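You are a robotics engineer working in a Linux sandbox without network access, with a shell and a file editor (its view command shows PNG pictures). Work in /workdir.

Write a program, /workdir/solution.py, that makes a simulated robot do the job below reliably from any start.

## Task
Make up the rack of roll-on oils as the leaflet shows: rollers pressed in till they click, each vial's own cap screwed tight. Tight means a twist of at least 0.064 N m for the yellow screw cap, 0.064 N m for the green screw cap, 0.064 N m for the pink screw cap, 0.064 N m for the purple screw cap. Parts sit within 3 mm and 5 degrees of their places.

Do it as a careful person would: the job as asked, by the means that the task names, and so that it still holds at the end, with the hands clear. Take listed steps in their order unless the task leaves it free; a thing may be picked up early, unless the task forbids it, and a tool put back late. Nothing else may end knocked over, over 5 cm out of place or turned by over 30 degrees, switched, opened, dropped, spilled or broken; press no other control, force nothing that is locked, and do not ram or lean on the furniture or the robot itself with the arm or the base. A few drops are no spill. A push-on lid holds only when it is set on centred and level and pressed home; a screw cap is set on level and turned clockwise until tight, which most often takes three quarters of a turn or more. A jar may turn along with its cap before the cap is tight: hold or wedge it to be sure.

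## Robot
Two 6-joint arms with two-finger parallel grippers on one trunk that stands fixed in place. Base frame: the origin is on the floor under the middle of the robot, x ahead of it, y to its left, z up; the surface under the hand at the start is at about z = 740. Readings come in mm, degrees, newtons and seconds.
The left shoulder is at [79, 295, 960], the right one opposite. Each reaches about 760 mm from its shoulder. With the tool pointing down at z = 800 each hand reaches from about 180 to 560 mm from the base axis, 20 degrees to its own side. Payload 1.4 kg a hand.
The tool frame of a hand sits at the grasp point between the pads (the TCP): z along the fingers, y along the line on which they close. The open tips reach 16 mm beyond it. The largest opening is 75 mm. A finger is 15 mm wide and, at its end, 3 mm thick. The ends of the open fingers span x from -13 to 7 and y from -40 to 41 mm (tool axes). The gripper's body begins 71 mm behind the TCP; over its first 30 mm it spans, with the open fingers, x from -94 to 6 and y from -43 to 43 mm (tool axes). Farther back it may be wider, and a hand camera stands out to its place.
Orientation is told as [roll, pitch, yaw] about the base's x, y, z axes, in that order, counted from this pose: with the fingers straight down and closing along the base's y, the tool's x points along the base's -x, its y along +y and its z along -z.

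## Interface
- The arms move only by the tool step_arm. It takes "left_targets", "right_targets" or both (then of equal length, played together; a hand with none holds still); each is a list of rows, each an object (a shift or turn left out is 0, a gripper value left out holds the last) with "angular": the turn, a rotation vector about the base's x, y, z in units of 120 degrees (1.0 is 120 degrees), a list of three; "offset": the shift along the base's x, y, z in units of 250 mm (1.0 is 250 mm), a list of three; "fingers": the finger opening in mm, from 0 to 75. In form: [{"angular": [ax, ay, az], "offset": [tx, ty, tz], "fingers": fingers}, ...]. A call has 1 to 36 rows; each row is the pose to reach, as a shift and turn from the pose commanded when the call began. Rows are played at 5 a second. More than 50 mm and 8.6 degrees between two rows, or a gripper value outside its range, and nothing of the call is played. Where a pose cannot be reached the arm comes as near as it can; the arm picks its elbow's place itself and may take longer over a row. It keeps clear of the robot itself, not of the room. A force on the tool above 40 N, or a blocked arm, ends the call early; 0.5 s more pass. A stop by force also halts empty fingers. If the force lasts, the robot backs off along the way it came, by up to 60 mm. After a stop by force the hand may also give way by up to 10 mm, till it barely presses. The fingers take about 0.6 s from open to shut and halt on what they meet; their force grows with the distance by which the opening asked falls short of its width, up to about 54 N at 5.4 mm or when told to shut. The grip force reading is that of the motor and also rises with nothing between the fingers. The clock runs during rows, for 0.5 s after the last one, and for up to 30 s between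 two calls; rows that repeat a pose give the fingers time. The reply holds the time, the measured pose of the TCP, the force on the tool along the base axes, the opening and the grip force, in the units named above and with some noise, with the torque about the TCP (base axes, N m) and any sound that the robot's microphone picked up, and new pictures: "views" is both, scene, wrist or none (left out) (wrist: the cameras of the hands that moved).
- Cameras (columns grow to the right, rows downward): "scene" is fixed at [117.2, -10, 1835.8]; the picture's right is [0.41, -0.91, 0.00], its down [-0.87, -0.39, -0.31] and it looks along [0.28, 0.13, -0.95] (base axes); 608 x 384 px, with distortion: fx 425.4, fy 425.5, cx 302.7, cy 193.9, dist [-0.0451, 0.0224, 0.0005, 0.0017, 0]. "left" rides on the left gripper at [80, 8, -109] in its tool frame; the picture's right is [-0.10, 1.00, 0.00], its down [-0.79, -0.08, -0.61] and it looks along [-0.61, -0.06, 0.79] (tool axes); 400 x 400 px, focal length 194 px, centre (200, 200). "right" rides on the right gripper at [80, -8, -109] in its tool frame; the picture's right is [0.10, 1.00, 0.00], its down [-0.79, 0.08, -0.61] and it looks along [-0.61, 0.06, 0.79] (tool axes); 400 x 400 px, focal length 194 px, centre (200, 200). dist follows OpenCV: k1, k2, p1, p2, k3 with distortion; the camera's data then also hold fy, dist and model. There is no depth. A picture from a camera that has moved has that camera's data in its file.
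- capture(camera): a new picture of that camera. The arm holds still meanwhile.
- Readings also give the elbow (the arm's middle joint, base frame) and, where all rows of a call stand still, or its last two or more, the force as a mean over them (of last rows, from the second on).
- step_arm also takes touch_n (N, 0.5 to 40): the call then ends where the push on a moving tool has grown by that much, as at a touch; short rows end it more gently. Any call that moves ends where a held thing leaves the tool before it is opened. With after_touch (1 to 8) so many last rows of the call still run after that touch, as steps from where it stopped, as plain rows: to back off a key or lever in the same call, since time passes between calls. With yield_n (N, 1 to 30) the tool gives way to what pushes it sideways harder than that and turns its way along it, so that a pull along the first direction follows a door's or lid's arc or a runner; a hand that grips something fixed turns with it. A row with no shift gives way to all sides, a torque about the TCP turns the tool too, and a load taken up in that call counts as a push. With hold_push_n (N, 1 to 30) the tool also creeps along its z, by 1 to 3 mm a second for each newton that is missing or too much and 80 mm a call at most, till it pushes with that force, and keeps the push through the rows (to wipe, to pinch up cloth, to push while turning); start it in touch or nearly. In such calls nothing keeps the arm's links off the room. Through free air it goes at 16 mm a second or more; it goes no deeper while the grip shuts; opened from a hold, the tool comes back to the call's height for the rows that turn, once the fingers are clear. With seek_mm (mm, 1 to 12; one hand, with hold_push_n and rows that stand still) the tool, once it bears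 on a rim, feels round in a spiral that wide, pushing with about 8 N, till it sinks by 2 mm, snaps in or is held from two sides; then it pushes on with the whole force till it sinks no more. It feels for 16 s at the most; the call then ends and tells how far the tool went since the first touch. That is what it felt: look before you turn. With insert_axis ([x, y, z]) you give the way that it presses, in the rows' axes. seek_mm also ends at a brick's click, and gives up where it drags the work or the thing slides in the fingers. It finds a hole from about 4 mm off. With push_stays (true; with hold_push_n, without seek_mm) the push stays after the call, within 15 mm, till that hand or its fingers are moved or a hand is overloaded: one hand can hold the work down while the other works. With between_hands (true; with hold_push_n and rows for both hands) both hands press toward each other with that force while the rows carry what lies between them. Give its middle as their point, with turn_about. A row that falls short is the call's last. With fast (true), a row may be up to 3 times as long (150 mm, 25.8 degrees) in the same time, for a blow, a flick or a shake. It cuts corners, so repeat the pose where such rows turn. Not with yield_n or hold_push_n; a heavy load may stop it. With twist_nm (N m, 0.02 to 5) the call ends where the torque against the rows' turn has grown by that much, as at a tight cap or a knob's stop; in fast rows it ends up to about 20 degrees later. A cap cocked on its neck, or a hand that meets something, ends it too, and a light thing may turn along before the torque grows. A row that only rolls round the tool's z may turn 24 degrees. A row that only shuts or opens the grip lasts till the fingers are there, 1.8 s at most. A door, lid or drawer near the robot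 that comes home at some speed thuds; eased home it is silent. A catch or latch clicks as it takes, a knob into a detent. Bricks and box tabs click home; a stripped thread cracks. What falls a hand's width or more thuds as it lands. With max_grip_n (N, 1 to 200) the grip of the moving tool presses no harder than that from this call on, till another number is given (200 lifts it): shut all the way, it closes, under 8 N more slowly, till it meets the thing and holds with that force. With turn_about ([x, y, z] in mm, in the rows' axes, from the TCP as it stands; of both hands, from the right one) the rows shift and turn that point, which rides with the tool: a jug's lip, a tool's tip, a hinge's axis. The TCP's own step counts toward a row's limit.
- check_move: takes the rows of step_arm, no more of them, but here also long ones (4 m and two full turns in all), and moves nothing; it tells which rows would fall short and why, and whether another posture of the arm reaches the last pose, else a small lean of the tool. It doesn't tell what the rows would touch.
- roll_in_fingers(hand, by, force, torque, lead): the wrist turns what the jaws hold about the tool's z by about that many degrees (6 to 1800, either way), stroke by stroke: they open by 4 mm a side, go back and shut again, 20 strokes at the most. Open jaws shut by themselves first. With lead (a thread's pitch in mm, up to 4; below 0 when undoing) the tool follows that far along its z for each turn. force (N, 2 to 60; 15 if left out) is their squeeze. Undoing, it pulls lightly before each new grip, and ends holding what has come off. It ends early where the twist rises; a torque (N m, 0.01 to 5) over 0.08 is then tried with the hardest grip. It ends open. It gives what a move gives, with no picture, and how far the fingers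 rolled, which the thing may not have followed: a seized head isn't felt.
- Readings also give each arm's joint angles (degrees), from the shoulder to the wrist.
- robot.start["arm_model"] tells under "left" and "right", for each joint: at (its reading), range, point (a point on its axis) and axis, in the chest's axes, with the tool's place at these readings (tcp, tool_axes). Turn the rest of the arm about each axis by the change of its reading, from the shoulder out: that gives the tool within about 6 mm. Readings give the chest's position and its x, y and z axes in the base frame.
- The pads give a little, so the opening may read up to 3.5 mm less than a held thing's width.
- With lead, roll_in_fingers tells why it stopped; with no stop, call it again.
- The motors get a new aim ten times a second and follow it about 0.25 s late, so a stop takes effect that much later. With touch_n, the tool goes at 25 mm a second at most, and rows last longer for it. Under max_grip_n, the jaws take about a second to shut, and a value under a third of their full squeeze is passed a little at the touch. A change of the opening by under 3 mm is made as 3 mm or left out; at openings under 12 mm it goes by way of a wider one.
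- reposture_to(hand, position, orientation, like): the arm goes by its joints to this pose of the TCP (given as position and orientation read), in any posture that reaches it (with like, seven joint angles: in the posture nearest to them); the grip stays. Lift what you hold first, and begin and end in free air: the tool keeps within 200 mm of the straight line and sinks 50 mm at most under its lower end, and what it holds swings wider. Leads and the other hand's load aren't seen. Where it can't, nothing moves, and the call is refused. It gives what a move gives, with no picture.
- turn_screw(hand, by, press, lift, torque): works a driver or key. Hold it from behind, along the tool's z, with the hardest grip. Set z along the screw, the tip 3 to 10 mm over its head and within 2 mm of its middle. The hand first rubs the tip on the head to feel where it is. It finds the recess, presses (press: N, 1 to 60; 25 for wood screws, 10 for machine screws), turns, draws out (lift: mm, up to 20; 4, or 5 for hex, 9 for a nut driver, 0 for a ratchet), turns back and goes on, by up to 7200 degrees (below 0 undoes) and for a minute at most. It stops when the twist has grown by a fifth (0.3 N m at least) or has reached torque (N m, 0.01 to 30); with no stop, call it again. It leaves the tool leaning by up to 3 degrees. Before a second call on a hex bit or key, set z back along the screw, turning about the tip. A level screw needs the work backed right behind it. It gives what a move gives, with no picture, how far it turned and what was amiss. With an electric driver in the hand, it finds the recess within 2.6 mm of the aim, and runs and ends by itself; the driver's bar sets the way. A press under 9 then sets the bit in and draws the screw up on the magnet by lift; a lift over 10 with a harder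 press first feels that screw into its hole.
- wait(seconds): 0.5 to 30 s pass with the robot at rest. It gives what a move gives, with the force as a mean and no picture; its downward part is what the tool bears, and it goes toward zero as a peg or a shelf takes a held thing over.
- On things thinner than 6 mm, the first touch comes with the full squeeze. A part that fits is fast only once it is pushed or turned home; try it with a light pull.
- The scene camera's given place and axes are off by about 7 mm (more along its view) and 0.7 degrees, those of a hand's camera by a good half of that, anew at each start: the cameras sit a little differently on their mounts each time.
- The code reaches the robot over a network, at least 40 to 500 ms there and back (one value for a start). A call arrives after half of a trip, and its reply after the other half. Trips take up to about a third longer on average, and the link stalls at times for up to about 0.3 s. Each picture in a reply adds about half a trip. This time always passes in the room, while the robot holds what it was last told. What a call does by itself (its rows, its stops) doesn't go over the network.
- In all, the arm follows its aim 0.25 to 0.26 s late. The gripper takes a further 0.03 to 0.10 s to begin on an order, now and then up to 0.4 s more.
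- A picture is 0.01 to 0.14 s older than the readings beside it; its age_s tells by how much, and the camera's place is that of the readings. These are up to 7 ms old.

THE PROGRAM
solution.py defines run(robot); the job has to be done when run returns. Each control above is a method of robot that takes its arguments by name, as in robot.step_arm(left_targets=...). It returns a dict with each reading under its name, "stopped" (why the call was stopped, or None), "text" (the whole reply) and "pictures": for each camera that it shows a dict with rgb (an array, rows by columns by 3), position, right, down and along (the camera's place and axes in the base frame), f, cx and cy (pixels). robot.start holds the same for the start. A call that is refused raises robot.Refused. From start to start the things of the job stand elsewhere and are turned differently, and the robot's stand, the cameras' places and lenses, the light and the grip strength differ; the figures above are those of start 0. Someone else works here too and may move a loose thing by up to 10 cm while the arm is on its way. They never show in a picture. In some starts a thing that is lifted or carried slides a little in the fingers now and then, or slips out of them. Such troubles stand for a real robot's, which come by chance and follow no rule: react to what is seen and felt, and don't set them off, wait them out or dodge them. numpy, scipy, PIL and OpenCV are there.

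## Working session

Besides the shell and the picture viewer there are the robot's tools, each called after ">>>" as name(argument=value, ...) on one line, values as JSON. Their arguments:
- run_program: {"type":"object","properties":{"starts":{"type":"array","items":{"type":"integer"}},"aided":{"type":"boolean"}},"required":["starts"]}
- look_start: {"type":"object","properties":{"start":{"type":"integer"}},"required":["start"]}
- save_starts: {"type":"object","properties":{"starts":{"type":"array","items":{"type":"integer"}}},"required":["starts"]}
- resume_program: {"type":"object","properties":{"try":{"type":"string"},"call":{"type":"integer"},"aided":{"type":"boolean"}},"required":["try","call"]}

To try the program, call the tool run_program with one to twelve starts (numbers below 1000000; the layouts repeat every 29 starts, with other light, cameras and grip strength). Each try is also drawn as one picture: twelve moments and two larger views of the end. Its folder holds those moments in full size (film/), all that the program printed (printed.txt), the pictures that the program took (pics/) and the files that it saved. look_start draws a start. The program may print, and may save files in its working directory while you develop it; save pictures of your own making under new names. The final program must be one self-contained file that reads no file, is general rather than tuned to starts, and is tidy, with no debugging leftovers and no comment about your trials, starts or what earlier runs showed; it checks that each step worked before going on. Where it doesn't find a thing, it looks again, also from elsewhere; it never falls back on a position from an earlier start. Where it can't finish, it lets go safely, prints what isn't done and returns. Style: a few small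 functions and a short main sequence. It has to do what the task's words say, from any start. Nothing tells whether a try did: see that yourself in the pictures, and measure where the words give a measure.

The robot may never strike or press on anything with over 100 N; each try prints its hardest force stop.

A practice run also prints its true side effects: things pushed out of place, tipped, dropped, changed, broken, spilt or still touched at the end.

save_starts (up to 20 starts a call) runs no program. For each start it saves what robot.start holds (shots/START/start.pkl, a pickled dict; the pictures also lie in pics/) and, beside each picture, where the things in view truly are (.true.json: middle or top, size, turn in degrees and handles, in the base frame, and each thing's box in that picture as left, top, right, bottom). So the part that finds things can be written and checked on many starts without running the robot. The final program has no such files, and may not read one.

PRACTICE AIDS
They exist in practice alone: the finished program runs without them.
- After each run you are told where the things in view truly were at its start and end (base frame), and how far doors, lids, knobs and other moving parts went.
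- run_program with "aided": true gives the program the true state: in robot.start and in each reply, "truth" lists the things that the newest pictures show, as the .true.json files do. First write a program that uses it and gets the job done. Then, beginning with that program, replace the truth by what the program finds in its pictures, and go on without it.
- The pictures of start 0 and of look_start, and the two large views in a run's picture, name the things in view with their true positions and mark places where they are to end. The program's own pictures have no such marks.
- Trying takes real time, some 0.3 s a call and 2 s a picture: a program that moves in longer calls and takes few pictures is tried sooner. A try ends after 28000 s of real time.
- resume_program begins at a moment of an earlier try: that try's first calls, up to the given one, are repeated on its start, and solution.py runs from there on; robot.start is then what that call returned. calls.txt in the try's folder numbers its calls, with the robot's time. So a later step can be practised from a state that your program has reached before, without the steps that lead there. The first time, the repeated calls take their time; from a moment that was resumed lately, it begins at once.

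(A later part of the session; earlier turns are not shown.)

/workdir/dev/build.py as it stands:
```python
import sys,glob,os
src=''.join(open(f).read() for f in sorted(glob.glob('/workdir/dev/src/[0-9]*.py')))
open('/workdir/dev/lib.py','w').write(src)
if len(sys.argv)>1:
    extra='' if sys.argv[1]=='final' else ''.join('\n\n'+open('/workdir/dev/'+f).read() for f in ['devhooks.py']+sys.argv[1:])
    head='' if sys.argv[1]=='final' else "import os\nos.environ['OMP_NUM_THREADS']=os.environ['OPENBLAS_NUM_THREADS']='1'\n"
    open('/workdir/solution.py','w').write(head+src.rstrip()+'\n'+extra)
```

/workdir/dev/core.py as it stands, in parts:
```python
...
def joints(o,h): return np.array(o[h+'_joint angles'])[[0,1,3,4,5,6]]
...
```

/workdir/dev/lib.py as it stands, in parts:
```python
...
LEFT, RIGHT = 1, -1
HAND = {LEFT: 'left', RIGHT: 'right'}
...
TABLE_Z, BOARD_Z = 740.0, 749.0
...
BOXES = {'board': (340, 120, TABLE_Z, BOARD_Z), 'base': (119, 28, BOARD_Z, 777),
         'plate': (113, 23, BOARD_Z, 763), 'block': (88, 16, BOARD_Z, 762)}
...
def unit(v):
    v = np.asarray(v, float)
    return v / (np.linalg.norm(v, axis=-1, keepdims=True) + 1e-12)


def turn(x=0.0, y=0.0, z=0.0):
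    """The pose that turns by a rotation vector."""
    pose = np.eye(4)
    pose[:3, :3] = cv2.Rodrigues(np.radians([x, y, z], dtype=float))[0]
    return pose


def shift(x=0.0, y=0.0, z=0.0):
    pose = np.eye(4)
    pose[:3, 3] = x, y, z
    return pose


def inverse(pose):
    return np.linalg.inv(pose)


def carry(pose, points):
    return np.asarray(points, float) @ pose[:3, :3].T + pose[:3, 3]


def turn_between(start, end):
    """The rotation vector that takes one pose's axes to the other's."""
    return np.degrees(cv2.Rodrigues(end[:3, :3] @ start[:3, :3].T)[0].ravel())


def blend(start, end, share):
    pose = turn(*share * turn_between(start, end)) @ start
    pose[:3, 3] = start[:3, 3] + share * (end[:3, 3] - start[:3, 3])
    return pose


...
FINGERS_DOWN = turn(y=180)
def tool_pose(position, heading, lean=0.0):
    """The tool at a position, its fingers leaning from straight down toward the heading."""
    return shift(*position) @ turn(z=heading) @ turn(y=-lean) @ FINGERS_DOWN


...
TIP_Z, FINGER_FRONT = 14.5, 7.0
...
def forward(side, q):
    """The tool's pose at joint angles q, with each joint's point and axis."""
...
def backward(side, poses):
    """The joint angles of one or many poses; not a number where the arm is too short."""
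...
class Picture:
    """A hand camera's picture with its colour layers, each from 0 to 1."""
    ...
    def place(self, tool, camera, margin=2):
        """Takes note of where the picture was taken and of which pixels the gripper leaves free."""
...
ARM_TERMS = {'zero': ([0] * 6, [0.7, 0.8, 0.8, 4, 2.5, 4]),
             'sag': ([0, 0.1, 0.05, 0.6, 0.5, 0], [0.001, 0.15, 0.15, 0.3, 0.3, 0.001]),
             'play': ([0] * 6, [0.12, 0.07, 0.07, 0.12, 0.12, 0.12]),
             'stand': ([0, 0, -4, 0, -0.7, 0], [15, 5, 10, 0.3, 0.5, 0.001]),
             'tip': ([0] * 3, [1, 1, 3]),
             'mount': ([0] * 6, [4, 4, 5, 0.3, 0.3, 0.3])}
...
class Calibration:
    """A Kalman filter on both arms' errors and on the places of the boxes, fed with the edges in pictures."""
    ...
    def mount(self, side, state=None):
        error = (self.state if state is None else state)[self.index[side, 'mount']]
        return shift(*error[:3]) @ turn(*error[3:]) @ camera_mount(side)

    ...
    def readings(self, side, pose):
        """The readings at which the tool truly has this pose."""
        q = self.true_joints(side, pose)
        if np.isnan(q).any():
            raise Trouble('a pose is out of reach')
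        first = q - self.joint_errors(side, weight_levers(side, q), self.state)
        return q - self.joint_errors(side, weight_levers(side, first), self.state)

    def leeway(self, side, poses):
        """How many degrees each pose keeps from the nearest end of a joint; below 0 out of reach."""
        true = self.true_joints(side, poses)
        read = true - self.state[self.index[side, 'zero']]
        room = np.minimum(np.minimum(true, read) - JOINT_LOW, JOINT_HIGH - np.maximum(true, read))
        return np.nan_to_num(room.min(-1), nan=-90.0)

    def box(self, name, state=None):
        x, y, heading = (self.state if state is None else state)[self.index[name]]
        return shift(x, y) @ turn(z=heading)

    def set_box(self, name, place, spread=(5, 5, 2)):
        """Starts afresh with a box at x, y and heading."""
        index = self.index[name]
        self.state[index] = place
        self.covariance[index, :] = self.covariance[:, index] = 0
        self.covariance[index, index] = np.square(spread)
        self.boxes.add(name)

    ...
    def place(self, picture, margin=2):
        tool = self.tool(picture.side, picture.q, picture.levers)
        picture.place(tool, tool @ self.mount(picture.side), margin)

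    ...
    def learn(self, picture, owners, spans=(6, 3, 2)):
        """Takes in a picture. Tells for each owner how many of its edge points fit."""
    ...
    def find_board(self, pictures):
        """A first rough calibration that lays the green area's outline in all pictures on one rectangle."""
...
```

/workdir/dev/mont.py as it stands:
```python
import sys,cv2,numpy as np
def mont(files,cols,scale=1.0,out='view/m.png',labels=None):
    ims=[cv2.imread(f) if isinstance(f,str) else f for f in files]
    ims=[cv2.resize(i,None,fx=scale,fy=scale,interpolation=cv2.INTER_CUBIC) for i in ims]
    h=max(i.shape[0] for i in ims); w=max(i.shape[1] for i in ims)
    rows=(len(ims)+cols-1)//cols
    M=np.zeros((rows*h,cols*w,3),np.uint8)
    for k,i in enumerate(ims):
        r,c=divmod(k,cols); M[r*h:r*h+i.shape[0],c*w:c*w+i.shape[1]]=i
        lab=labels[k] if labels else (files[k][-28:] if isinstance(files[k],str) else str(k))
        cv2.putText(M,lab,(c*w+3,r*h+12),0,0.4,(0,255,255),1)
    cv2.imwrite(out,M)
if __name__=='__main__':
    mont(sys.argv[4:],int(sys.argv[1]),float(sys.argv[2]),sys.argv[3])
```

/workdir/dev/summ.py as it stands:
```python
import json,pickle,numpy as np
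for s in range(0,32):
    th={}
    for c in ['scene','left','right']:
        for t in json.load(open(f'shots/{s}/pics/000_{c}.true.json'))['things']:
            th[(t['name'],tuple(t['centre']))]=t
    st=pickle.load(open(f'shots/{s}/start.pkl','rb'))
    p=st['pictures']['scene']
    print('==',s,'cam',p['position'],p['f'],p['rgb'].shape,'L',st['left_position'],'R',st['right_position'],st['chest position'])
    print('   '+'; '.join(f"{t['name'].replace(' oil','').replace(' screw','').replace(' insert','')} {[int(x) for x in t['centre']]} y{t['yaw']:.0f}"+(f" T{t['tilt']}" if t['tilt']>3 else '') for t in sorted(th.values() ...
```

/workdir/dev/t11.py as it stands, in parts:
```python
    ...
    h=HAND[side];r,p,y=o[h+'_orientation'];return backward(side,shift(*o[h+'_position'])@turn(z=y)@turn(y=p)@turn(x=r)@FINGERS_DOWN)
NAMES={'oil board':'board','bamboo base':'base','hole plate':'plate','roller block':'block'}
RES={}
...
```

View /workdir/start0/pics/000_scene.png

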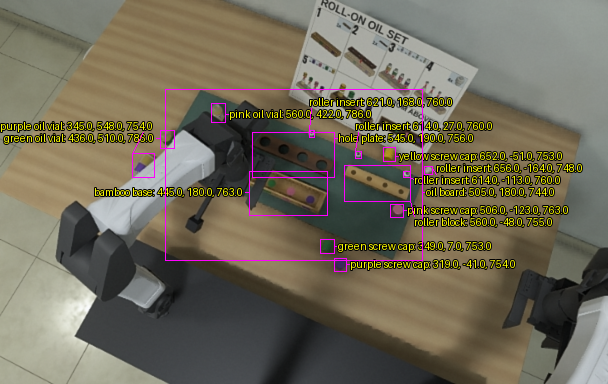

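```bash
cd /workdir; python3 dev/summ.py | head -58 | cut -c1-900 | sed 's/hole plate/plate/;s/bamboo //;s/roller block/block/' | awk 'NR%2==0{print (NR/2-1)": "$0}' | head -29
```

```text
0:    base [445, 180, 763] y-90; block [560, -48, 755] y-90; oil board [505, 180, 744] y-90; yellow cap [652, -51, 753] y-89 T90; green cap [349, 7, 753] y92 T89; pink cap [506, -123, 763] y4; purple cap [319, -41, 754] y16; roller [614, 27, 760] y141; roller [621, 168, 760] y-127; roller [614, -113, 760] y-22; roller [656, -164, 748] y71 T90; plate [545, 190, 756] y-90; yellow vial [449, 343, 786] y5; green vial [436, 510, 786] y180; pink vial [560, 422, 786] y-50; purple vial [345, 548, 754] y-92 T91
1:    base [445, 30, 763] y-90; block [560, -198, 755] y-90; oil board [505, 30, 744] y-90; yellow cap [657, -264, 753] y-80 T89; green cap [348, -157, 753] y101 T89; pink cap [353, 164, 753] y-96 T89; purple cap [373, -331, 753] y143 T90; roller [566, 177, 760] y138; roller [646, 35, 751] y-116; roller [509, -146, 760] y33; roller [503, -282, 760] y-168; plate [569, 37, 756] y91; yellow vial [409, 338, 786] y146; green vial [429, 266, 786] y86; pink vial [498, 257, 786] y-155; purple vial [457, 184, 786] y-178
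2:    base [445, 80, 763] y-90; block [560, -148, 755] y-90; oil board [505, 80, 744] y-90; yellow cap [460, -177, 763] y11; green cap [659, -231, 753] y-86 T90; pink cap [506, -231, 763] y-34; purple cap [302, -128, 754] y56; roller [612, 43, 760] y67; roller [648, -70, 751] y-179; roller [479, -119, 760] y-173; roller [640, -146, 748] y75 T90; plate [545, 90, 756] y-90; yellow vial [457, 285, 786] y-123; green vial [397, 307, 786] y-122; pink vial [619, 328, 786] y-16; purple vial [390, 359, 786] y102
3:    base [441, 169, 763] y100; oil board [505, 180, 744] y-90; yellow cap [652, -159, 753] y76 T89; green cap [490, 5, 763] y-90; pink cap [413, 0, 763] y-135; purple cap [380, -205, 754] y33; roller [668, -8, 748] y37 T90; roller [602, 203, 760] y161; roller [488, -128, 760] y-176; roller [634, -97, 751] y94; plate [545, 190, 756] y-90; yellow vial [342, 391, 754] y-89 T91; green vial [456, 518, 786] y36; pink vial [604, 452, 786] y-60; purple vial [339, 287, 754] y95 T91
4:    base [452, 197, 763] y103; oil board [505, 180, 744] y-90; yellow cap [521, -192, 753] y-166 T89; green cap [465, -111, 763] y10; pink cap [505, -64, 763] y-47; purple cap [333, -23, 754] y-145; roller [514, 10, 758] y-137 T135; roller [606, -18, 760] y81; roller [651, -47, 748] y-113 T90; roller [461, -43, 760] y-81; plate [584, 273, 756] y-86; yellow vial [339, 457, 754] y90 T90; green vial [436, 378, 786] y12; pink vial [532, 548, 777] y-10; purple vial [419, 515, 786] y175
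5:    base [445, -20, 763] y-90; oil board [505, -20, 744] y-90; yellow cap [465, -288, 763] y43; green cap [386, -196, 763] y113; pink cap [442, -195, 763] y38; purple cap [444, -342, 763] y60; roller [644, -145, 751] y65; roller [610, -114, 760] y89; roller [591, -313, 760] y56; roller [516, -199, 760] y78; plate [545, -10, 756] y-90; yellow vial [479, 193, 786] y-89; green vial [400, 194, 786] y-77; pink vial [554, 255, 786] y4; purple vial [340, -32, 754] y-90 T91
6:    base [395, 86, 763] y104; block [560, -248, 755] y-90; oil board [505, -20, 744] y-90; yellow cap [502, -329, 763] y45; green cap [552, -389, 753] y0 T89; pink cap [651, -292, 753] y-92 T89; purple cap [288, -303, 754] y95; roller [599, -128, 760] y159; roller [602, 81, 760] y-103; roller [475, -262, 760] y89; roller [400, -201, 760] y156; plate [545, -10, 756] y-90; yellow vial [510, 157, 786] y-78; green vial [476, 245, 786] y12; pink vial [562, 219, 786] y92; purple vial [427, 362, 754] y2 T90
7:    base [499, 82, 763] y-91; oil board [559, 81, 744] y-91; yellow cap [530, -148, 763] y-26; green cap [668, -207, 763] y111; pink cap [539, -239, 763] y-57; purple cap [452, -208, 763] y58; roller [664, 11, 760] y155; roller [692, 125, 748] y-48 T90; roller [545, -92, 760] y-108; roller [487, -69, 760] y-127; plate [599, 90, 756] y-91; yellow vial [452, 378, 786] y143; green vial [451, 311, 786] y105; pink vial [678, 384, 786] y-91; purple vial [446, 255, 786] y-144
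8:    base [458, 70, 763] y-92; block [565, -161, 755] y-92; oil board [518, 68, 744] y-92; yellow cap [496, -253, 763] y-98; green cap [500, -139, 763] y26; pink cap [498, -82, 763] y-120; purple cap [319, -165, 754] y178; roller [529, -88, 757] y88 T90; roller [610, 42, 760] y-89; roller [397, -89, 760] y81; roller [470, -203, 760] y53; plate [558, 77, 756] y-92; yellow vial [352, 270, 754] y88 T91; green vial [478, 398, 786] y-16; pink vial [623, 337, 786] y-150; purple vial [450, 322, 786] y147
9:    base [445, 80, 763] y-90; oil board [505, 80, 744] y-90; yellow cap [653, -215, 753] y93 T89; green cap [447, -104, 763] y-141; pink cap [514, -236, 763] y-25; purple cap [301, -138, 754] y-86; roller [614, 44, 760] y69; roller [637, 175, 751] y126; roller [511, -106, 760] y-93; roller [521, -176, 757] y86 T90; plate [545, 90, 756] y-90; yellow vial [525, 260, 786] y-90; green vial [450, 298, 786] y-166; pink vial [520, 363, 786] y-145; purple vial [412, 418, 786] y-14
10:    base [445, 180, 763] y-90; oil board [505, 180, 744] y-90; yellow cap [623, -75, 763] y-16; green cap [409, -6, 763] y-35; pink cap [466, -194, 753] y-10 T89; purple cap [350, -64, 754] y-90; roller [634, -11, 751] y-97; roller [650, 48, 751] y174; roller [552, -157, 760] y111; roller [521, -17, 760] y2; plate [586, 289, 756] y65; yellow vial [449, 490, 786] y76; green vial [446, 341, 786] y16; pink vial [596, 449, 786] y-167; purple vial [388, 384, 786] y110
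11:    base [445, 130, 763] y-90; block [560, -98, 755] y-90; oil board [505, 130, 744] y-90; yellow cap [479, -88, 763] y-7; green cap [490, -45, 763] y-90; pink cap [613, -119, 763] y-19; purple cap [408, -86, 763] y176; roller [609, 55, 760] y31; roller [534, -88, 760] y119; roller [555, -201, 760] y88; roller [507, -224, 748] y24 T90; plate [545, 140, 756] y-90; yellow vial [334, 246, 754] y-93 T91; green vial [446, 462, 786] y-114; pink vial [677, 344, 754] y-87 T91; purple vial [387, 297, 786] y71
12:    base [445, 80, 763] y-90; oil board [505, 80, 744] y-90; yellow cap [654, -217, 753] y92 T90; green cap [659, -148, 753] y-98 T89; pink cap [494, -70, 763] y-66; purple cap [403, -258, 763] y49; roller [615, 77, 760] y108; roller [546, -48, 760] y-95; roller [487, -236, 760] y96; roller [505, -159, 760] y-78; plate [545, 90, 756] y-90; yellow vial [462, 395, 786] y69; green vial [423, 335, 786] y-33; pink vial [616, 318, 786] y42; purple vial [340, 274, 754] y-91 T91
13:    base [445, 80, 763] y-90; block [560, -148, 755] y-90; oil board [505, 80, 744] y-90; yellow cap [511, -100, 763] y176; green cap [387, -46, 763] y-11; pink cap [461, -248, 763] y-8; purple cap [432, -148, 763] y44; roller [674, 56, 748] y159 T90; roller [600, 96, 760] y55; roller [622, -193, 760] y127; roller [453, -76, 760] y131; plate [545, 90, 756] y-90; yellow vial [462, 261, 786] y69; green vial [448, 396, 786] y45; pink vial [578, 352, 786] y-142; purple vial [347, 128, 754] y96 T90
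14:    base [445, 80, 763] y-90; block [560, -148, 755] y-90; oil board [505, 80, 744] y-90; yellow cap [496, -294, 753] y-174 T89; green cap [486, -219, 763] y93; pink cap [467, -171, 763] y166; purple cap [251, -117, 754] y85; roller [643, 208, 751] y145; roller [619, -3, 760] y76; roller [597, -248, 760] y11; roller [542, -244, 760] y39; plate [545, 90, 756] y-90; yellow vial [453, 236, 786] y-55; green vial [465, 365, 786] y48; pink vial [607, 394, 786] y158; purple vial [403, 387, 786] y-26
15:    base [445, 80, 763] y-90; block [560, -148, 755] y-90; oil board [505, 80, 744] y-90; yellow cap [656, -209, 753] y95 T90; green cap [474, -219, 763] y-73; pink cap [476, -99, 763] y-167; purple cap [408, -286, 753] y2 T90; roller [647, 73, 751] y-115; roller [636, 34, 751] y-137; roller [526, -50, 760] y-18; roller [599, -259, 760] y-63; plate [545, 90, 756] y-90; yellow vial [487, 247, 786] y-141; green vial [410, 336, 786] y-22; pink vial [546, 342, 786] y39; purple vial [338, 184, 754] y-85 T91
16:    base [445, 30, 763] y-90; block [560, -198, 755] y-90; oil board [505, 30, 744] y-90; yellow cap [622, -212, 763] y-80; green cap [354, -127, 753] y-95 T90; pink cap [390, -90, 763] y-88; purple cap [458, -293, 763] y172; roller [601, -164, 757] y-93 T90; roller [595, -23, 760] y28; roller [514, -162, 760] y-133; roller [517, -263, 760] y-105; plate [609, 123, 756] y99; yellow vial [452, 343, 786] y-22; green vial [524, 200, 786] y98; pink vial [549, 322, 786] y13; purple vial [526, 108, 786] y-115
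17:    base [479, 62, 763] y-82; oil board [555, 80, 744] y-90; yellow cap [553, -241, 763] y-97; green cap [524, -129, 763] y75; pink cap [475, -100, 763] y-90; purple cap [320, -171, 754] y94; roller [697, 121, 749] y97 T135; roller [582, -52, 760] y156; roller [516, -194, 760] y-123; roller [580, -115, 760] y140; plate [595, 90, 756] y-90; yellow vial [437, 234, 786] y29; green vial [387, 333, 754] y-86 T91; pink vial [576, 379, 786] y-42; purple vial [526, 459, 754] y173 T91
18:    base [445, 130, 763] y-90; oil board [505, 130, 744] y-90; yellow cap [654, -205, 753] y-99 T89; green cap [496, -77, 763] y80; pink cap [451, -22, 763] y-8; purple cap [412, -157, 763] y-156; roller [593, 19, 760] y145; roller [597, -81, 760] y22; roller [324, -11, 748] y-49 T90; roller [528, -13, 760] y3; plate [545, 140, 756] y-90; yellow vial [398, 405, 786] y-116; green vial [473, 289, 786] y-127; pink vial [595, 376, 786] y-172; purple vial [455, 463, 786] y80
19:    base [434, 128, 763] y-82; block [560, -148, 755] y-90; oil board [505, 80, 744] y-90; yellow cap [501, -252, 763] y77; green cap [490, -95, 763] y-90; pink cap [640, -275, 753] y48 T90; purple cap [353, -301, 754] y163; roller [541, -46, 760] y118; roller [618, -97, 760] y33; roller [613, -180, 760] y-7; roller [507, -134, 760] y6; plate [589, 114, 756] y79; yellow vial [325, 329, 754] y90 T90; green vial [446, 416, 786] y-177; pink vial [510, 415, 786] y158; purple vial [467, 312, 786] y70
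20:    base [444, 87, 763] y-91; oil board [504, 86, 744] y-91; yellow cap [645, -262, 753] y60 T89; green cap [510, -224, 763] y-85; pink cap [357, -32, 753] y98 T89; purple cap [430, -300, 754] y-53; roller [632, -17, 752] y-100 T4; roller [556, -74, 765] y53; roller [339, -58, 748] y58 T90; roller [594, -219, 757] y86 T90; plate [584, 156, 756] y93; yellow vial [438, 366, 786] y22; green vial [340, 261, 754] y-93 T91; pink vial [560, 410, 786] y63; purple vial [341, 403, 754] y95 T91
21:    base [445, 30, 763] y-90; oil board [505, 30, 744] y-90; yellow cap [466, -247, 763] y11; green cap [517, -285, 763] y-176; pink cap [354, -125, 753] y-92 T89; purple cap [395, -295, 763] y-172; roller [611, -19, 760] y157; roller [621, -108, 760] y20; roller [506, -121, 760] y156; roller [478, -302, 760] y52; plate [545, 40, 756] y-90; yellow vial [472, 332, 786] y-72; green vial [409, 294, 786] y153; pink vial [586, 283, 786] y6; purple vial [394, 217, 786] y-39
22:    base [445, 180, 763] y-90; block [560, -48, 755] y-90; oil board [505, 180, 744] y-90; yellow cap [498, -59, 763] y-6; green cap [503, -154, 763] y-9; pink cap [388, -5, 763] y-5; purple cap [327, -54, 754] y-176; roller [611, 187, 760] y1; roller [648, 107, 751] y-1; roller [597, -52, 760] y51; roller [591, -126, 760] y-92; plate [545, 190, 756] y-90; yellow vial [477, 361, 786] y75; green vial [413, 333, 786] y-21; pink vial [613, 453, 786] y-141; purple vial [394, 401, 786] y-53
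23:    base [445, 80, 763] y-90; block [560, -148, 755] y-90; oil board [505, 80, 744] y-90; yellow cap [401, -80, 763] y97; green cap [651, -205, 753] y-94 T89; pink cap [486, -249, 763] y14; purple cap [359, -170, 753] y-90 T89; roller [604, -128, 760] y12; roller [594, 9, 760] y-32; roller [542, -305, 748] y20 T90; roller [503, -84, 760] y79; plate [545, 90, 756] y-90; yellow vial [398, 278, 786] y-78; green vial [336, 346, 754] y96 T90; pink vial [509, 396, 786] y153; purple vial [453, 267, 786] y75
24:    base [495, 30, 763] y-90; yellow cap [560, -189, 763] y120; green cap [661, -241, 763] y-144; pink cap [564, -253, 763] y108; purple cap [395, -226, 754] y-2; roller [647, -144, 760] y100; roller [645, -186, 760] y60; roller [525, -273, 760] y103; roller [556, -343, 748] y-108 T90; plate [631, 18, 756] y-104; yellow vial [502, 343, 786] y-55; green vial [522, 194, 786] y123; pink vial [716, 268, 772] y-50 T55; purple vial [438, 265, 786] y-62
25:    base [495, 30, 763] y-90; block [610, -198, 755] y-90; oil board [555, 30, 744] y-90; yellow cap [565, -265, 763] y85; green cap [527, -175, 763] y59; pink cap [475, -150, 763] y-90; purple cap [487, -267, 763] y113; roller [643, 93, 760] y68; roller [669, -92, 760] y-4; roller [548, -11, 760] y68; roller [657, -193, 760] y-176; plate [595, 40, 756] y-90; yellow vial [439, 332, 786] y-32; green vial [495, 258, 786] y-88; pink vial [575, 222, 786] y119; purple vial [451, 201, 786] y9
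26:    base [445, 80, 763] y-90; yellow cap [494, -136, 763] y92; green cap [522, 73, 763] y-116; pink cap [425, -100, 763] y-90; purple cap [425, -214, 763] y41; roller [535, -45, 760] y82; roller [598, -40, 760] y-78; roller [519, 143, 760] y-76; roller [487, -219, 760] y-17; plate [592, 125, 756] y82; yellow vial [454, 383, 786] y-129; green vial [514, 185, 786] y-111; pink vial [612, 363, 786] y28; purple vial [504, 235, 786] y8
27:    base [495, 30, 763] y-90; yellow cap [538, -167, 763] y99; green cap [475, -132, 763] y64; pink cap [661, -308, 763] y-89; purple cap [444, -263, 763] y60; roller [698, -39, 751] y179; roller [655, 51, 760] y-175; roller [424, -120, 748] y-179 T90; roller [507, -350, 748] y-70 T90; plate [595, 40, 756] y-90; yellow vial [515, 280, 786] y75; green vial [465, 265, 786] y125; pink vial [597, 351, 786] y-167; purple vial [460, 188, 786] y46
28:    base [445, 30, 763] y-90; block [560, -198, 755] y-90; oil board [505, 30, 744] y-90; yellow cap [606, -308, 763] y-82; green cap [499, -285, 763] y17; pink cap [451, -155, 763] y-93; purple cap [307, -231, 754] y-36; roller [618, -87, 760] y93; roller [646, -4, 751] y-80; roller [388, -128, 760] y17; roller [622, -235, 760] y-133; plate [545, 40, 756] y-90; yellow vial [525, 210, 786] y-90; green vial [411, 339, 786] y-59; pink vial [600, 328, 786] y-46; purple vial [420, 206, 786] y-40
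```

```bash
cd /workdir; python3 - <<'E'
import pickle
L=pickle.load(open('runs/006_start2/log.pkl','rb'))
print(L[3]['o']['text']); print(L[3]['o'].keys())
L=pickle.load(open('runs/005_start2/log.pkl','rb'))
print(L[5]['o']['text']); print(L[5]['o']['truth'][:3])
for r in ['004_start0']:
    L=pickle.load(open(f'runs/{r}/log.pkl','rb'))
    for e in L:
        if e['o'].get('stopped') or 'reach' in e['o'].get('text',''): print('---',e['name'],e['o']['text'][:900]);break
E
cat dev/ov.py; ls runs/006_start2; head -5 runs/006_start2/calls.txt
```

```text
time_s: 8.1
left_position: [449.2, 149.2, 871.5]
left_orientation: [-0.4, -10.0, -10.0]
left_ft_force: [-1.6, -0.3, -0.4]
left_mean force: [-1.13, 0.39, 0.08]
left_wrist_torque: [0.03, -0.01, 0.01]
left_grip_width: 75.0
left_grip_force: 0.0
left_joint angles: [20.7, 35.6, 0.0, 81.7, 52.9, 91.5, 10.6]
left_elbow: [222.0, 238.8, 1175.1]
right_position: [229.6, -499.3, 960.7]
right_orientation: [0.0, 0.1, -49.8]
right_ft_force: [-0.1, 0.6, -1.2]
right_mean force: [-0.48, 0.78, -0.36]
right_wrist_torque: [0.0, 0.01, -0.01]
right_grip_width: 75.0
right_grip_force: 0.1
right_joint angles: [-49.6, 7.5, 0.0, 101.0, 71.6, 90.0, 0.2]
right_elbow: [95.0, -342.0, 1222.2]
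chest position: [-0.0, -0.1, 960.0]
chest axes: [[1.0, 0.0, 0.0], [0.0, 1.0, 0.0], [0.0, 0.0, 1.0]]
dict_keys(['stopped', 'text', 'time_s', 'left_position', 'left_orientation', 'left_ft_force', 'left_mean force', 'left_wrist_torque', 'left_grip_width', 'left_grip_force', 'left_joint angles', 'left_elbow', 'right_position', 'right_orientation', 'right_ft_force', 'right_mean force', 'right_wrist_torque', 'right_grip_width', 'right_grip_force', 'right_joint angles', 'right_elbow', 'chest position', 'chest axes', 'pictures'])
time_s: 17.2
left_position: [526.0, 177.3, 884.1]
left_orientation: [0.2, -32.5, -82.9]
left_ft_force: [-1.3, 0.9, -0.9]
left_mean force: [-0.81, -0.09, -0.3]
left_wrist_torque: [-0.01, 0.0, -0.01]
left_grip_width: 20.0
left_grip_force: 0.0
left_joint angles: [8.8, 43.3, 0.0, 67.6, 58.9, 58.9, -71.1]
left_elbow: [259.0, 269.0, 1151.9]
right_position: [229.0, -498.6, 960.5]
right_orientation: [-0.2, 0.1, -49.8]
right_ft_force: [0.5, 0.2, 0.6]
right_mean force: [0.12, 0.42, 0.23]
right_wrist_torque: [-0.03, 0.03, 0.04]
right_grip_width: 75.0
right_grip_force: 0.0
right_joint angles: [-49.5, 7.4, 0.0, 101.2, 71.6, 90.2, 0.3]
right_elbow: [95.1, -340.7, 1222.1]
left joints allow a turn about the tool's z of: [40.0, -190.0]
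chest position: [-0.0, -0.1, 960.0]
chest axes: [[1.0, 0.0, 0.0], [0.0, 1.0, 0.0], [0.0, 0.0, 1.0]]
[{'name': 'bamboo base', 'centre': [445.0, 80.0, 763.0], 'size': [238.0, 56.0, 28.0], 'yaw': -90.0, 'tilt': 0, 'foot_top_z': [749.0, 777.0]}, {'name': 'hole plate', 'centre': [545.0, 90.0, 756.0], 'size': [226.0, 46.0, 14.0], 'yaw': -90.0, 'tilt': 0, 'foot_top_z': [749.0, 763.0]}, {'name': 'yellow oil vial', 'centre': [457.0, 285.0, 786.0], 'size': [29.0, 29.0, 74.0], 'yaw': -123.0, 'tilt': 0, 'foot_top_z': [749.0, 823.0]}]
from core import *
from mont import mont
import cv2
np.set_printoptions(precision=2,suppress=True,linewidth=160)
def cam(p): return np.array(p['position']),np.array([p['right'],p['down'],p['along']]).T
def proj(C,X,f=194.1):
    Y=(np.asarray(X)-C[0])@C[1];z=np.maximum(Y[...,2:],1e-3);return Y[...,:2]/z*f+199.5,Y[...,2]
def rect(a,b,z,n=30):
    t=np.linspace(-1,1,n)[:,None];c=np.array([[a,b,z],[-a,b,z],[-a,-b,z],[a,-b,z]])
    return np.concatenate([(c[i]+c[(i+1)%4])/2+t*(c[(i+1)%4]-c[i])/2 for i in range(4)])
def circ(x,y,z,r,n=24):
    t=np.linspace(0,2*np.pi,n,endpoint=False);return np.c_[x+r*np.cos(t),y+r*np.sin(t),np.full(n,z)]
def model(tr):
    out=[]
    for t in tr:
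        c=np.array(t['centre']);c[2]=0;R=rz(t['yaw']);n=t['name']
        if n=='oil board':P=[rect(340,120,749,100)]
        elif n=='bamboo base':P=[rect(119,28,777)]+[circ(x,0,753,10) for x in(-78,-26,26,78)]
        elif n=='hole plate':P=[rect(113,23,763)]+[circ(x,0,763,15) for x in(-78,-26,26,78)]
        elif n=='roller block':P=[rect(88,16,762)]
        else:continue
        out.append(np.concatenate(P)@R.T+c)
    return np.concatenate(out)
def truth(L):
    d={}
    for e in L:
        for t in e['o'].get('truth',[]):d.setdefault((t['name'],tuple(np.round(np.array(t['centre'])/8))),t)
    return list(d.values())
def draw(im,uv,s,col=(255,0,255)):
    for u in uv:
        if np.abs(u).max()<1000:cv2.circle(im,tuple(np.round(((u+.5)*s-.5)*16).astype(int)),12,col,-1,cv2.LINE_AA,4)
if __name__=='__main__':
    ims=[]
    for run in ['005_start13','005_start0']:
        L=pickle.load(open(f'/workdir/runs/{run}/log.pkl','rb'));X=model(truth(L))
        for i in [5,13,33]:
            (c,p),=L[i]['o']['pictures'].items()
            im=cv2.resize(p['rgb'][...,::-1],None,fx=1.6,fy=1.6,interpolation=cv2.INTER_CUBIC);uv,z=proj(cam(p),X);draw(im,uv[z>10],1.6);ims.append(im[:400])
    mont(ims,3,1,'/workdir/view/m.png')
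calls.txt
film
film.png
log.pkl
pics
printed.txt
solution.py
1 2.6 s step_arm
2 5.2 s step_arm
3 8.1 s wait
4 17.0 s wait
5 18.2 s step_armTraceback (most recent call last):
  File "<stdin>", line 7, in <module>
FileNotFoundError: [Errno 2] No such file or directory: 'runs/004_start0/log.pkl'
```

```bash
cd /workdir/dev; cat > src/50_arm.py <<'E'
# ---------------------------------------------------------------- moving an arm

DRAG = np.array([0.15, 0.3, 0.4, 0.3, 0.2, 0.2])
SHAKE = np.array([0.6, 1.5, -1.5, 0.8, 0.7, 0.8])


class Arm:
    """Takes true poses, sends the rows that lead there and keeps the newest readings."""

    def __init__(self, robot, side, calibration):
        self.robot, self.side, self.name, self.calibration = robot, side, HAND[side], calibration
        self.cast = np.zeros(2, np.float32)
        self.note(robot.start)
        self.aim = self.q

    def note(self, reply):
        roll, pitch, yaw = reply[f'{self.name}_orientation']
        read = shift(*reply[f'{self.name}_position']) @ turn(z=yaw) @ turn(y=pitch) @ turn(x=roll) @ FINGERS_DOWN
        self.q = backward(self.side, read)
        self.opening = reply[f'{self.name}_grip_width']
        self.force = np.array(reply.get(f'{self.name}_mean force', reply[f'{self.name}_ft_force']))
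        self.reply = reply

    @property
    def tool(self):
        return self.calibration.tool(self.side, self.q)

    def play(self, path, fingers=None, **options):
        """Plays joint angles as rows. Tells why it was stopped, if it was."""
        for first in range(0, len(path), 36):
            start, part = forward(self.side, self.aim)[0], path[first:first + 36]
            rows = [{'offset': list((pose[:3, 3] - start[:3, 3]) / 250), 'angular': list(turn_between(start, pose) / 120),
                     **({} if fingers is None else {'fingers': float(fingers)})}
                    for pose in (forward(self.side, q)[0] for q in part)]
            self.note(self.robot.step_arm(**{f'{self.name}_targets': rows}, **options))
            self.aim = part[-1]
            if self.reply['stopped'] or 'the measured one' in self.reply['text']:
                self.aim = self.q
                return self.reply['stopped'] or 'out of reach'
        return None

    def sweep(self, q):
        """Even steps of the joints from their aim to q."""
        for count in range(1, 200):
            path = [self.aim + (q - self.aim) * k / count for k in range(count + 1)]
            poses = [forward(self.side, each)[0] for each in path]
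            if all(np.linalg.norm(b[:3, 3] - a[:3, 3]) < 35 and np.linalg.norm(turn_between(a, b)) < 8
                   for a, b in zip(poses, poses[1:])):
                return path[1:]

    def travel(self, pose, fingers=None):
        """Goes to a pose by the joints."""
        path = self.sweep(self.calibration.readings(self.side, pose))
        return self.play(path + path[-1:], fingers)

    def line(self, pose, step):
        """A straight path to a pose, with the joints' aims leading by their drag."""
        start = self.tool
        count = int(max(np.linalg.norm(pose[:3, 3] - start[:3, 3]) / step, np.linalg.norm(turn_between(start, pose)) / 5)) + 1
        path = np.array([self.calibration.readings(self.side, blend(start, pose, k / count)) for k in range(count + 1)])
        moves = np.clip((path[-1] - path[0]) / DRAG, -1, 1)
        return list(path[1:] + DRAG * moves)

    def slide(self, pose, step=8, fingers=None, **options):
        path = self.line(pose, step)
        return self.play(path + path[-1:], fingers, **options)

    def settle(self, pose):
        """Shakes the joints loose, ever less, so that they come to rest right at a pose in free air."""
        q = self.calibration.readings(self.side, pose)
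        for _ in range(3):
            shaken = [q + SHAKE * (-1) ** (k // 2) * (1 - k / 16) for k in range(17)]
            self.play(self.sweep(q)[:-1] + shaken)
            if np.linalg.norm(self.tool[:3, 3] - pose[:3, 3]) < 0.9 and np.abs(self.q - q).max() < 0.3:
                return
            self.aim = self.q

    def grip(self, opening, force=200, rows=2):
        self.play([self.aim] * rows, opening, max_grip_n=force)

    def picture(self):
        reply = self.robot.capture(camera=self.name)
        picture = Picture(self.side, reply['pictures'][self.name]['rgb'], self.q, self.opening, self.cast)
        self.cast = picture.cast
        self.calibration.place(picture)
        return picture


E
cat > devhooks.py <<'E'
import pickle, time, traceback
np.set_printoptions(precision=2, suppress=True, linewidth=170)
class Spy:
    def __init__(s, robot):
        s.r = robot; s.start = robot.start; s.Refused = robot.Refused; s.log = [dict(name='start', args={}, o=robot.start)]; s.notes=[]; s.truths={}
        s.seen(robot.start)
    def seen(s,o):
        if o.get('truth'): s.truth=o['truth']
    def __getattr__(s, name):
        if name.startswith('__'): raise AttributeError(name)
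        def call(**k):
            o = getattr(s.r, name)(**k); s.log.append(dict(name=name, args=k, o=o)); s.seen(o); return o
        return call
    def note(s, tag, **k): s.notes.append(dict(tag=tag, call=len(s.log)-1, **k))
    def save(s): pickle.dump(dict(log=s.log, notes=s.notes), open('log.pkl', 'wb'))
def spied(f):
    def run(robot):
        spy = Spy(robot)
        try: f(spy)
        except Exception: traceback.print_exc()
        finally: spy.save(); print('calls',len(spy.log)-1,'cpu',round(time.process_time()))
    return run
def truth_of(things,name): return [t for t in things if name in t['name']]
E
cat > exp1.py <<'E'
SURVEY={LEFT:[(330,430,960,20,0),(520,420,960,10,20),(500,130,960,-40,20),(330,150,960,-30,0),(430,250,930,-90,15),(430,200,930,50,10)],
        RIGHT:[(330,-300,960,0,0),(520,-300,960,-10,20),(500,-40,960,40,20),(330,-40,960,35,0),(430,-150,930,90,15),(430,-100,930,-40,10)]}
def park(a): a.travel(tool_pose((230,500*a.side,960),50*a.side))
@spied
def run(robot):
    c=Calibration();arms={s:Arm(robot,s,c) for s in HAND};pics=[]
    T={t['name']+str(t['centre']):t for t in robot.start['truth']};T=list(T.values())
    park(arms[RIGHT])
    for s,a in arms.items():
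        for x,y,z,h,l in SURVEY[s]:
            a.travel(tool_pose((x,y,z),h,l),75);pics.append(a.picture());robot.note('pic',side=s)
        park(a)
    for s in HAND: c.learn([p for p in pics if p.side==s][0],['tool'],(14,8,4,2))
    c.find_board(pics)
    for p in pics: c.learn(p,['board','tool'])
    tb=truth_of(T,'board')[0];B=c.box('board');Bt=shift(*tb['centre'][:2])@turn(z=tb['yaw']+(180 if B[1,0]>0 else 0));W=B@inverse(Bt)
    print('board',c.state[c.index['board']],tb)
    for n,m in [('base','base'),('plate','plate'),('block','block')]:
        t=truth_of(T,m)[0];P=W@shift(*t['centre'][:2])@turn(z=t['yaw']);c.set_box(n,(P[0,3],P[1,3],np.degrees(np.arctan2(P[1,0],P[0,0]))))
    own=['board','base','plate','block','tool']
    def look(a,tag):
        p=a.picture();n=c.learn(p,own);robot.note(tag,side=a.side,camera=p.camera,tool=p.tool,W=W,boxes={k:c.box(k) for k in BOXES});return p
    def cam_at(a,target,heading,lean,dist,row=110):
        R=tool_pose((0,0,0),heading,lean);cam=R@c.mount(a.side);ray=unit(cam[:3,:3]@[0,(row-200)/194,1])
        return shift(*(np.array(target)-ray*dist-cam[:3,3]))@R
    def close(a,tag,target,heading,lean,dist,row=110):
        P=cam_at(a,carry(W,target),heading,lean,dist,row);print(tag,P[:3,3],c.leeway(a.side,P))
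        if c.leeway(a.side,P)<1: return
        a.travel(shift(z=70)@P);a.slide(P,20);look(a,tag);a.slide(shift(z=70)@P,20)
    a=arms[LEFT]
    close(a,'vial_lying',(345,548,754),0,10,150,120)
    close(a,'vial_lying',(345,548,754),0,30,95,110)
    close(a,'vial_up',(449,343,790),0,45,90,120)
    close(a,'vial_up',(449,343,800),-30,30,85,90)
    close(a,'vial_top',(449,343,823),0,20,70,60)
    close(a,'base',(445,270,770),-60,30,110,110)
    close(a,'base',(445,90,770),-70,35,100,110)
    close(a,'plate',(545,220,763),-20,25,110,90)
    # touch the board with shut fingers
    for x,y,h in [(430,420,0),(520,280+40,40)]:
        if y<400:continue
        P=tool_pose(carry(W,(x+70,y+10,BOARD_Z+TIP_Z+25)),h,0);a.travel(shift(z=90)@P,0);a.slide(P,20);a.settle(P);look(a,'touch')
        for dz in [15,20,22,24,26,28,30,33,36,40]:
            a.slide(shift(z=-dz)@P,3);print('touch',dz,a.tool[:3,3]-P[:3,3],a.force,forward(a.side,a.aim)[0][:3,3]-forward(a.side,a.q)[0][:3,3])
        a.slide(shift(z=90)@P,20)
    park(a);a=arms[RIGHT]
    close(a,'cap_lying',(349,7,753),10,35,80,110)
    close(a,'cap_lying',(349,7,753),70,35,80,110)
    close(a,'cap_up',(319,-41,754),0,40,75,110)
    close(a,'cap_up',(506,-123,763),0,40,75,110)
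    close(a,'roller_up',(614,-113,760),20,38,95,120)
    close(a,'roller_up',(614,27,760),45,40,95,130)
    close(a,'roller_lying',(656,-164,748),10,30,130,150)
    park(a)
    for s in HAND:print(*[f'{k} {c.state[c.index[s,k]]}' for k in ARM_TERMS if k!='play'])
E
python3 build.py exp1.py; python3 -c "
import sys;sys.path.insert(0,'.')
from lib import *
c=Calibration()
def cam_at(side,target,heading,lean,dist,row=110):
        R=tool_pose((0,0,0),heading,lean);cam=R@c.mount(side);ray=unit(cam[:3,:3]@[0,(row-200)/194,1])
        return shift(*(np.array(target)-ray*dist-cam[:3,3]))@R
for side,*a in [(1,(345,548,754),0,10,150,120),(1,(345,548,754),0,30,95,110),(1,(449,343,790),0,45,90,120),(1,(449,343,800),-30,30,85,90),(1,(449,343,823),0,20,70,60),(1,(445,270,770),-60,30,110,110),(1,(445,90,770),-70,35,100,110),(1,(545,220,763),-20,25,110,90),(-1,(349,7,753),10,35,80,110),(-1,(349,7,753),70,35,80,110),(-1,(319,-41,754),0,40,75,110),(-1,(506,-123,763),0,40,75,110),(-1,(614,-113,760),20,38,95,120),(-1,(614,27,760),45,40,95,130),(-1,(656,-164,748),10,30,130,150)]:
    P=cam_at(side,*a);print(a,P[:3,3].round(),(P@c.mount(side))[:3,3].round(),c.leeway(side,P).round())
"
```

```text
[(345, 548, 754), 0, 10, 150, 120] [379. 544. 796.] [281. 552. 890.] 49.0
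[(345, 548, 754), 0, 30, 95, 110] [405. 542. 769.] [280. 550. 824.] 63.0
[(449, 343, 790), 0, 45, 90, 120] [505. 337. 814.] [371. 345. 835.] 51.0
[(449, 343, 800), -30, 30, 85, 90] [508. 301. 812.] [404. 370. 867.] 69.0
[(449, 343, 823), 0, 20, 70, 60] [536. 335. 812.] [423. 343. 888.] 54.0
[(445, 270, 770), -60, 30, 110, 110] [465. 224. 796.] [410. 336. 851.] 64.0
[(445, 90, 770), -70, 35, 100, 110] [458.  37. 793.] [422. 160. 837.] 65.0
[(545, 220, 763), -20, 25, 110, 90] [598. 194. 790.] [489. 242. 855.] 43.0
[(349, 7, 753), 10, 35, 80, 110] [416.  25. 763.] [291.  -5. 807.] 68.0
[(349, 7, 753), 70, 35, 80, 110] [367.  74. 763.] [330. -49. 807.] 72.0
[(319, -41, 754), 0, 40, 75, 110] [391. -35. 767.] [259. -43. 799.] 56.0
[(506, -123, 763), 0, 40, 75, 110] [ 578. -117.  776.] [ 446. -125.  808.] 67.0
[(614, -113, 760), 20, 38, 95, 120] [663. -89. 780.] [ 543. -141.  817.] 17.0
[(614, 27, 760), 45, 40, 95, 130] [647.  67. 778.] [559. -32. 811.] -90.0
[(656, -164, 748), 10, 30, 130, 150] [ 675. -158.  771.] [ 554. -187.  826.] -90.0
```

```bash
cd /workdir/dev; sed -i "s/close(a,'cap_up',(506,-123,763),0,40,75,110)/close(a,'cap_up',(506,-123,763),-20,42,90,100)/; s/close(a,'roller_up',(614,27,760),45,40,95,130)/close(a,'roller_up',(614,-113,760),20,46,85,100)/; s/close(a,'roller_lying',(656,-164,748),10,30,130,150)/close(a,'roller_lying',(656,-164,748),5,45,105,115)/" exp1.py; python3 build.py exp1.py
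```

```text
(no output)
```

>>> run_program(starts=[0], aided=true)

```text
start 0: the program ran to its end; ended at 84 s after 51 calls; force stops 0; side effects: none; picture: runs/007_start0/film.png
truly, at the start (base frame, mm): bamboo base middle [445.0, 180.0, 763.0], turned -90.0 degrees; hole plate middle [545.0, 190.0, 756.0], turned -90.0 degrees; yellow oil vial middle [449.0, 343.0, 786.0], turned 5.0 degrees; green oil vial middle [436.0, 510.0, 786.0], turned 180.0 degrees; pink oil vial middle [560.0, 422.0, 786.0], turned -50.0 degrees; purple oil vial middle [345.0, 548.0, 754.0], turned -92.0 degrees; roller insert middle [614.0, 27.0, 760.0], turned 141.0 degrees; yellow screw cap middle [652.0, -51.0, 753.0], turned -89.0 degrees; roller insert middle [621.0, 168.0, 760.0], turned -127.0 degrees; green screw cap middle [349.0, 7.0, 753.0], turned 92.0 degrees; roller insert middle [614.0, -113.0, 760.0], turned -22.0 degrees; pink screw cap middle [506.0, -123.0, 763.0], turned 4.0 degrees; roller insert middle [656.0, -164.0, 748.0], turned 71.0 degrees; purple screw cap middle [319.0, -41.0, 754.0], turned 16.0 degrees; oil board middle [505.0, 180.0, 744.0], turned -90.0 degrees; roller block middle [560.0, -48.0, 755.0], turned -90.0 degrees
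truly, at the end (base frame, mm): bamboo base middle [446.0, 180.0, 763.0], turned -90.0 degrees; hole plate middle [545.0, 190.0, 756.0], turned -90.0 degrees; yellow oil vial middle [449.0, 343.0, 786.0], turned 5.0 degrees; green oil vial middle [436.0, 510.0, 786.0], turned 180.0 degrees; pink oil vial middle [560.0, 422.0, 786.0], turned -50.0 degrees; purple oil vial middle [345.0, 548.0, 754.0], turned -92.0 degrees; roller insert middle [614.0, 27.0, 760.0], turned 141.0 degrees; yellow screw cap middle [652.0, -51.0, 753.0], turned -89.0 degrees; roller insert middle [621.0, 168.0, 760.0], turned -127.0 degrees; green screw cap middle [349.0, 7.0, 753.0], turned 92.0 degrees; roller insert middle [614.0, -113.0, 760.0], turned -22.0 degrees; pink screw cap middle [506.0, -123.0, 763.0], turned 4.0 degrees; roller insert middle [656.0, -164.0, 748.0], turned 71.0 degrees; purple screw cap middle [319.0, -41.0, 754.0], turned 16.0 degrees; roller block middle [560.0, -48.0, 755.0], turned -90.0 degrees; oil board middle [505.0, 180.0, 744.0], turned -90.0 degrees
board [507.15 -69.72  89.  ] {'name': 'oil board', 'centre': [505.0, 180.0, 744.0], 'size': [680.0, 240.0, 9.0], 'yaw': -90.0, 'tilt': 0, 'foot_top_z': [740.0, 749.0]}
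vial_lying [386.79 297.88 800.87] 53.65536735145464
vial_lying [410.78 296.04 773.63] 44.31444867689743
vial_up [506.38  89.51 817.78] 66.52898476109135
vial_up [510.99  54.55 816.8 ] 58.48302952673826
vial_top [539.04  87.39 817.52] 30.057565798824093
base [468.15 -21.68 800.66] 56.42677634383432
base [ 458.59 -208.72  797.94] -90.0
plate [599.19 -55.03 794.67] -90.0
Traceback (most recent call last):
  File "solution.py", line 628, in run
    try: f(spy)
         ~^^^^^
  File "solution.py", line 676, in run
    P=tool_pose(carry(W,(x+70,y+10,BOARD_Z+TIP_Z+25)),h,0);a.travel(shift(z=90)@P,0);a.slide(P,20);a.settle(P);look(a,'touch')
                                                           ~~~~~~~~^^^^^^^^^^^^^^^^^
  File "solution.py", line 574, in travel
    path = self.sweep(self.calibration.readings(self.side, pose))
                      ~~~~~~~~~~~~~~~~~~~~~~~~~^^^^^^^^^^^^^^^^^
  File "solution.py", line 379, in readings
    raise Trouble('a pose is out of reach')
<run_path>.Trouble: a pose is out of reach
calls 51 cpu 3
```

```bash
cd /workdir; ls runs/007_start0/pics | grep png | head -30; python3 dev/mont.py 4 0.9 view/m.png $(ls runs/007_start0/pics/*.png | sed -n 4,15p)
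```

```text
000_left.png
000_right.png
000_scene.png
003_left.png
006_left.png
008_left.png
011_left.png
013_left.png
016_left.png
020_right.png
022_right.png
025_right.png
027_right.png
030_right.png
032_right.png
038_left.png
043_left.png
048_left.png
053_left.png
058_left.png
063_left.png
```

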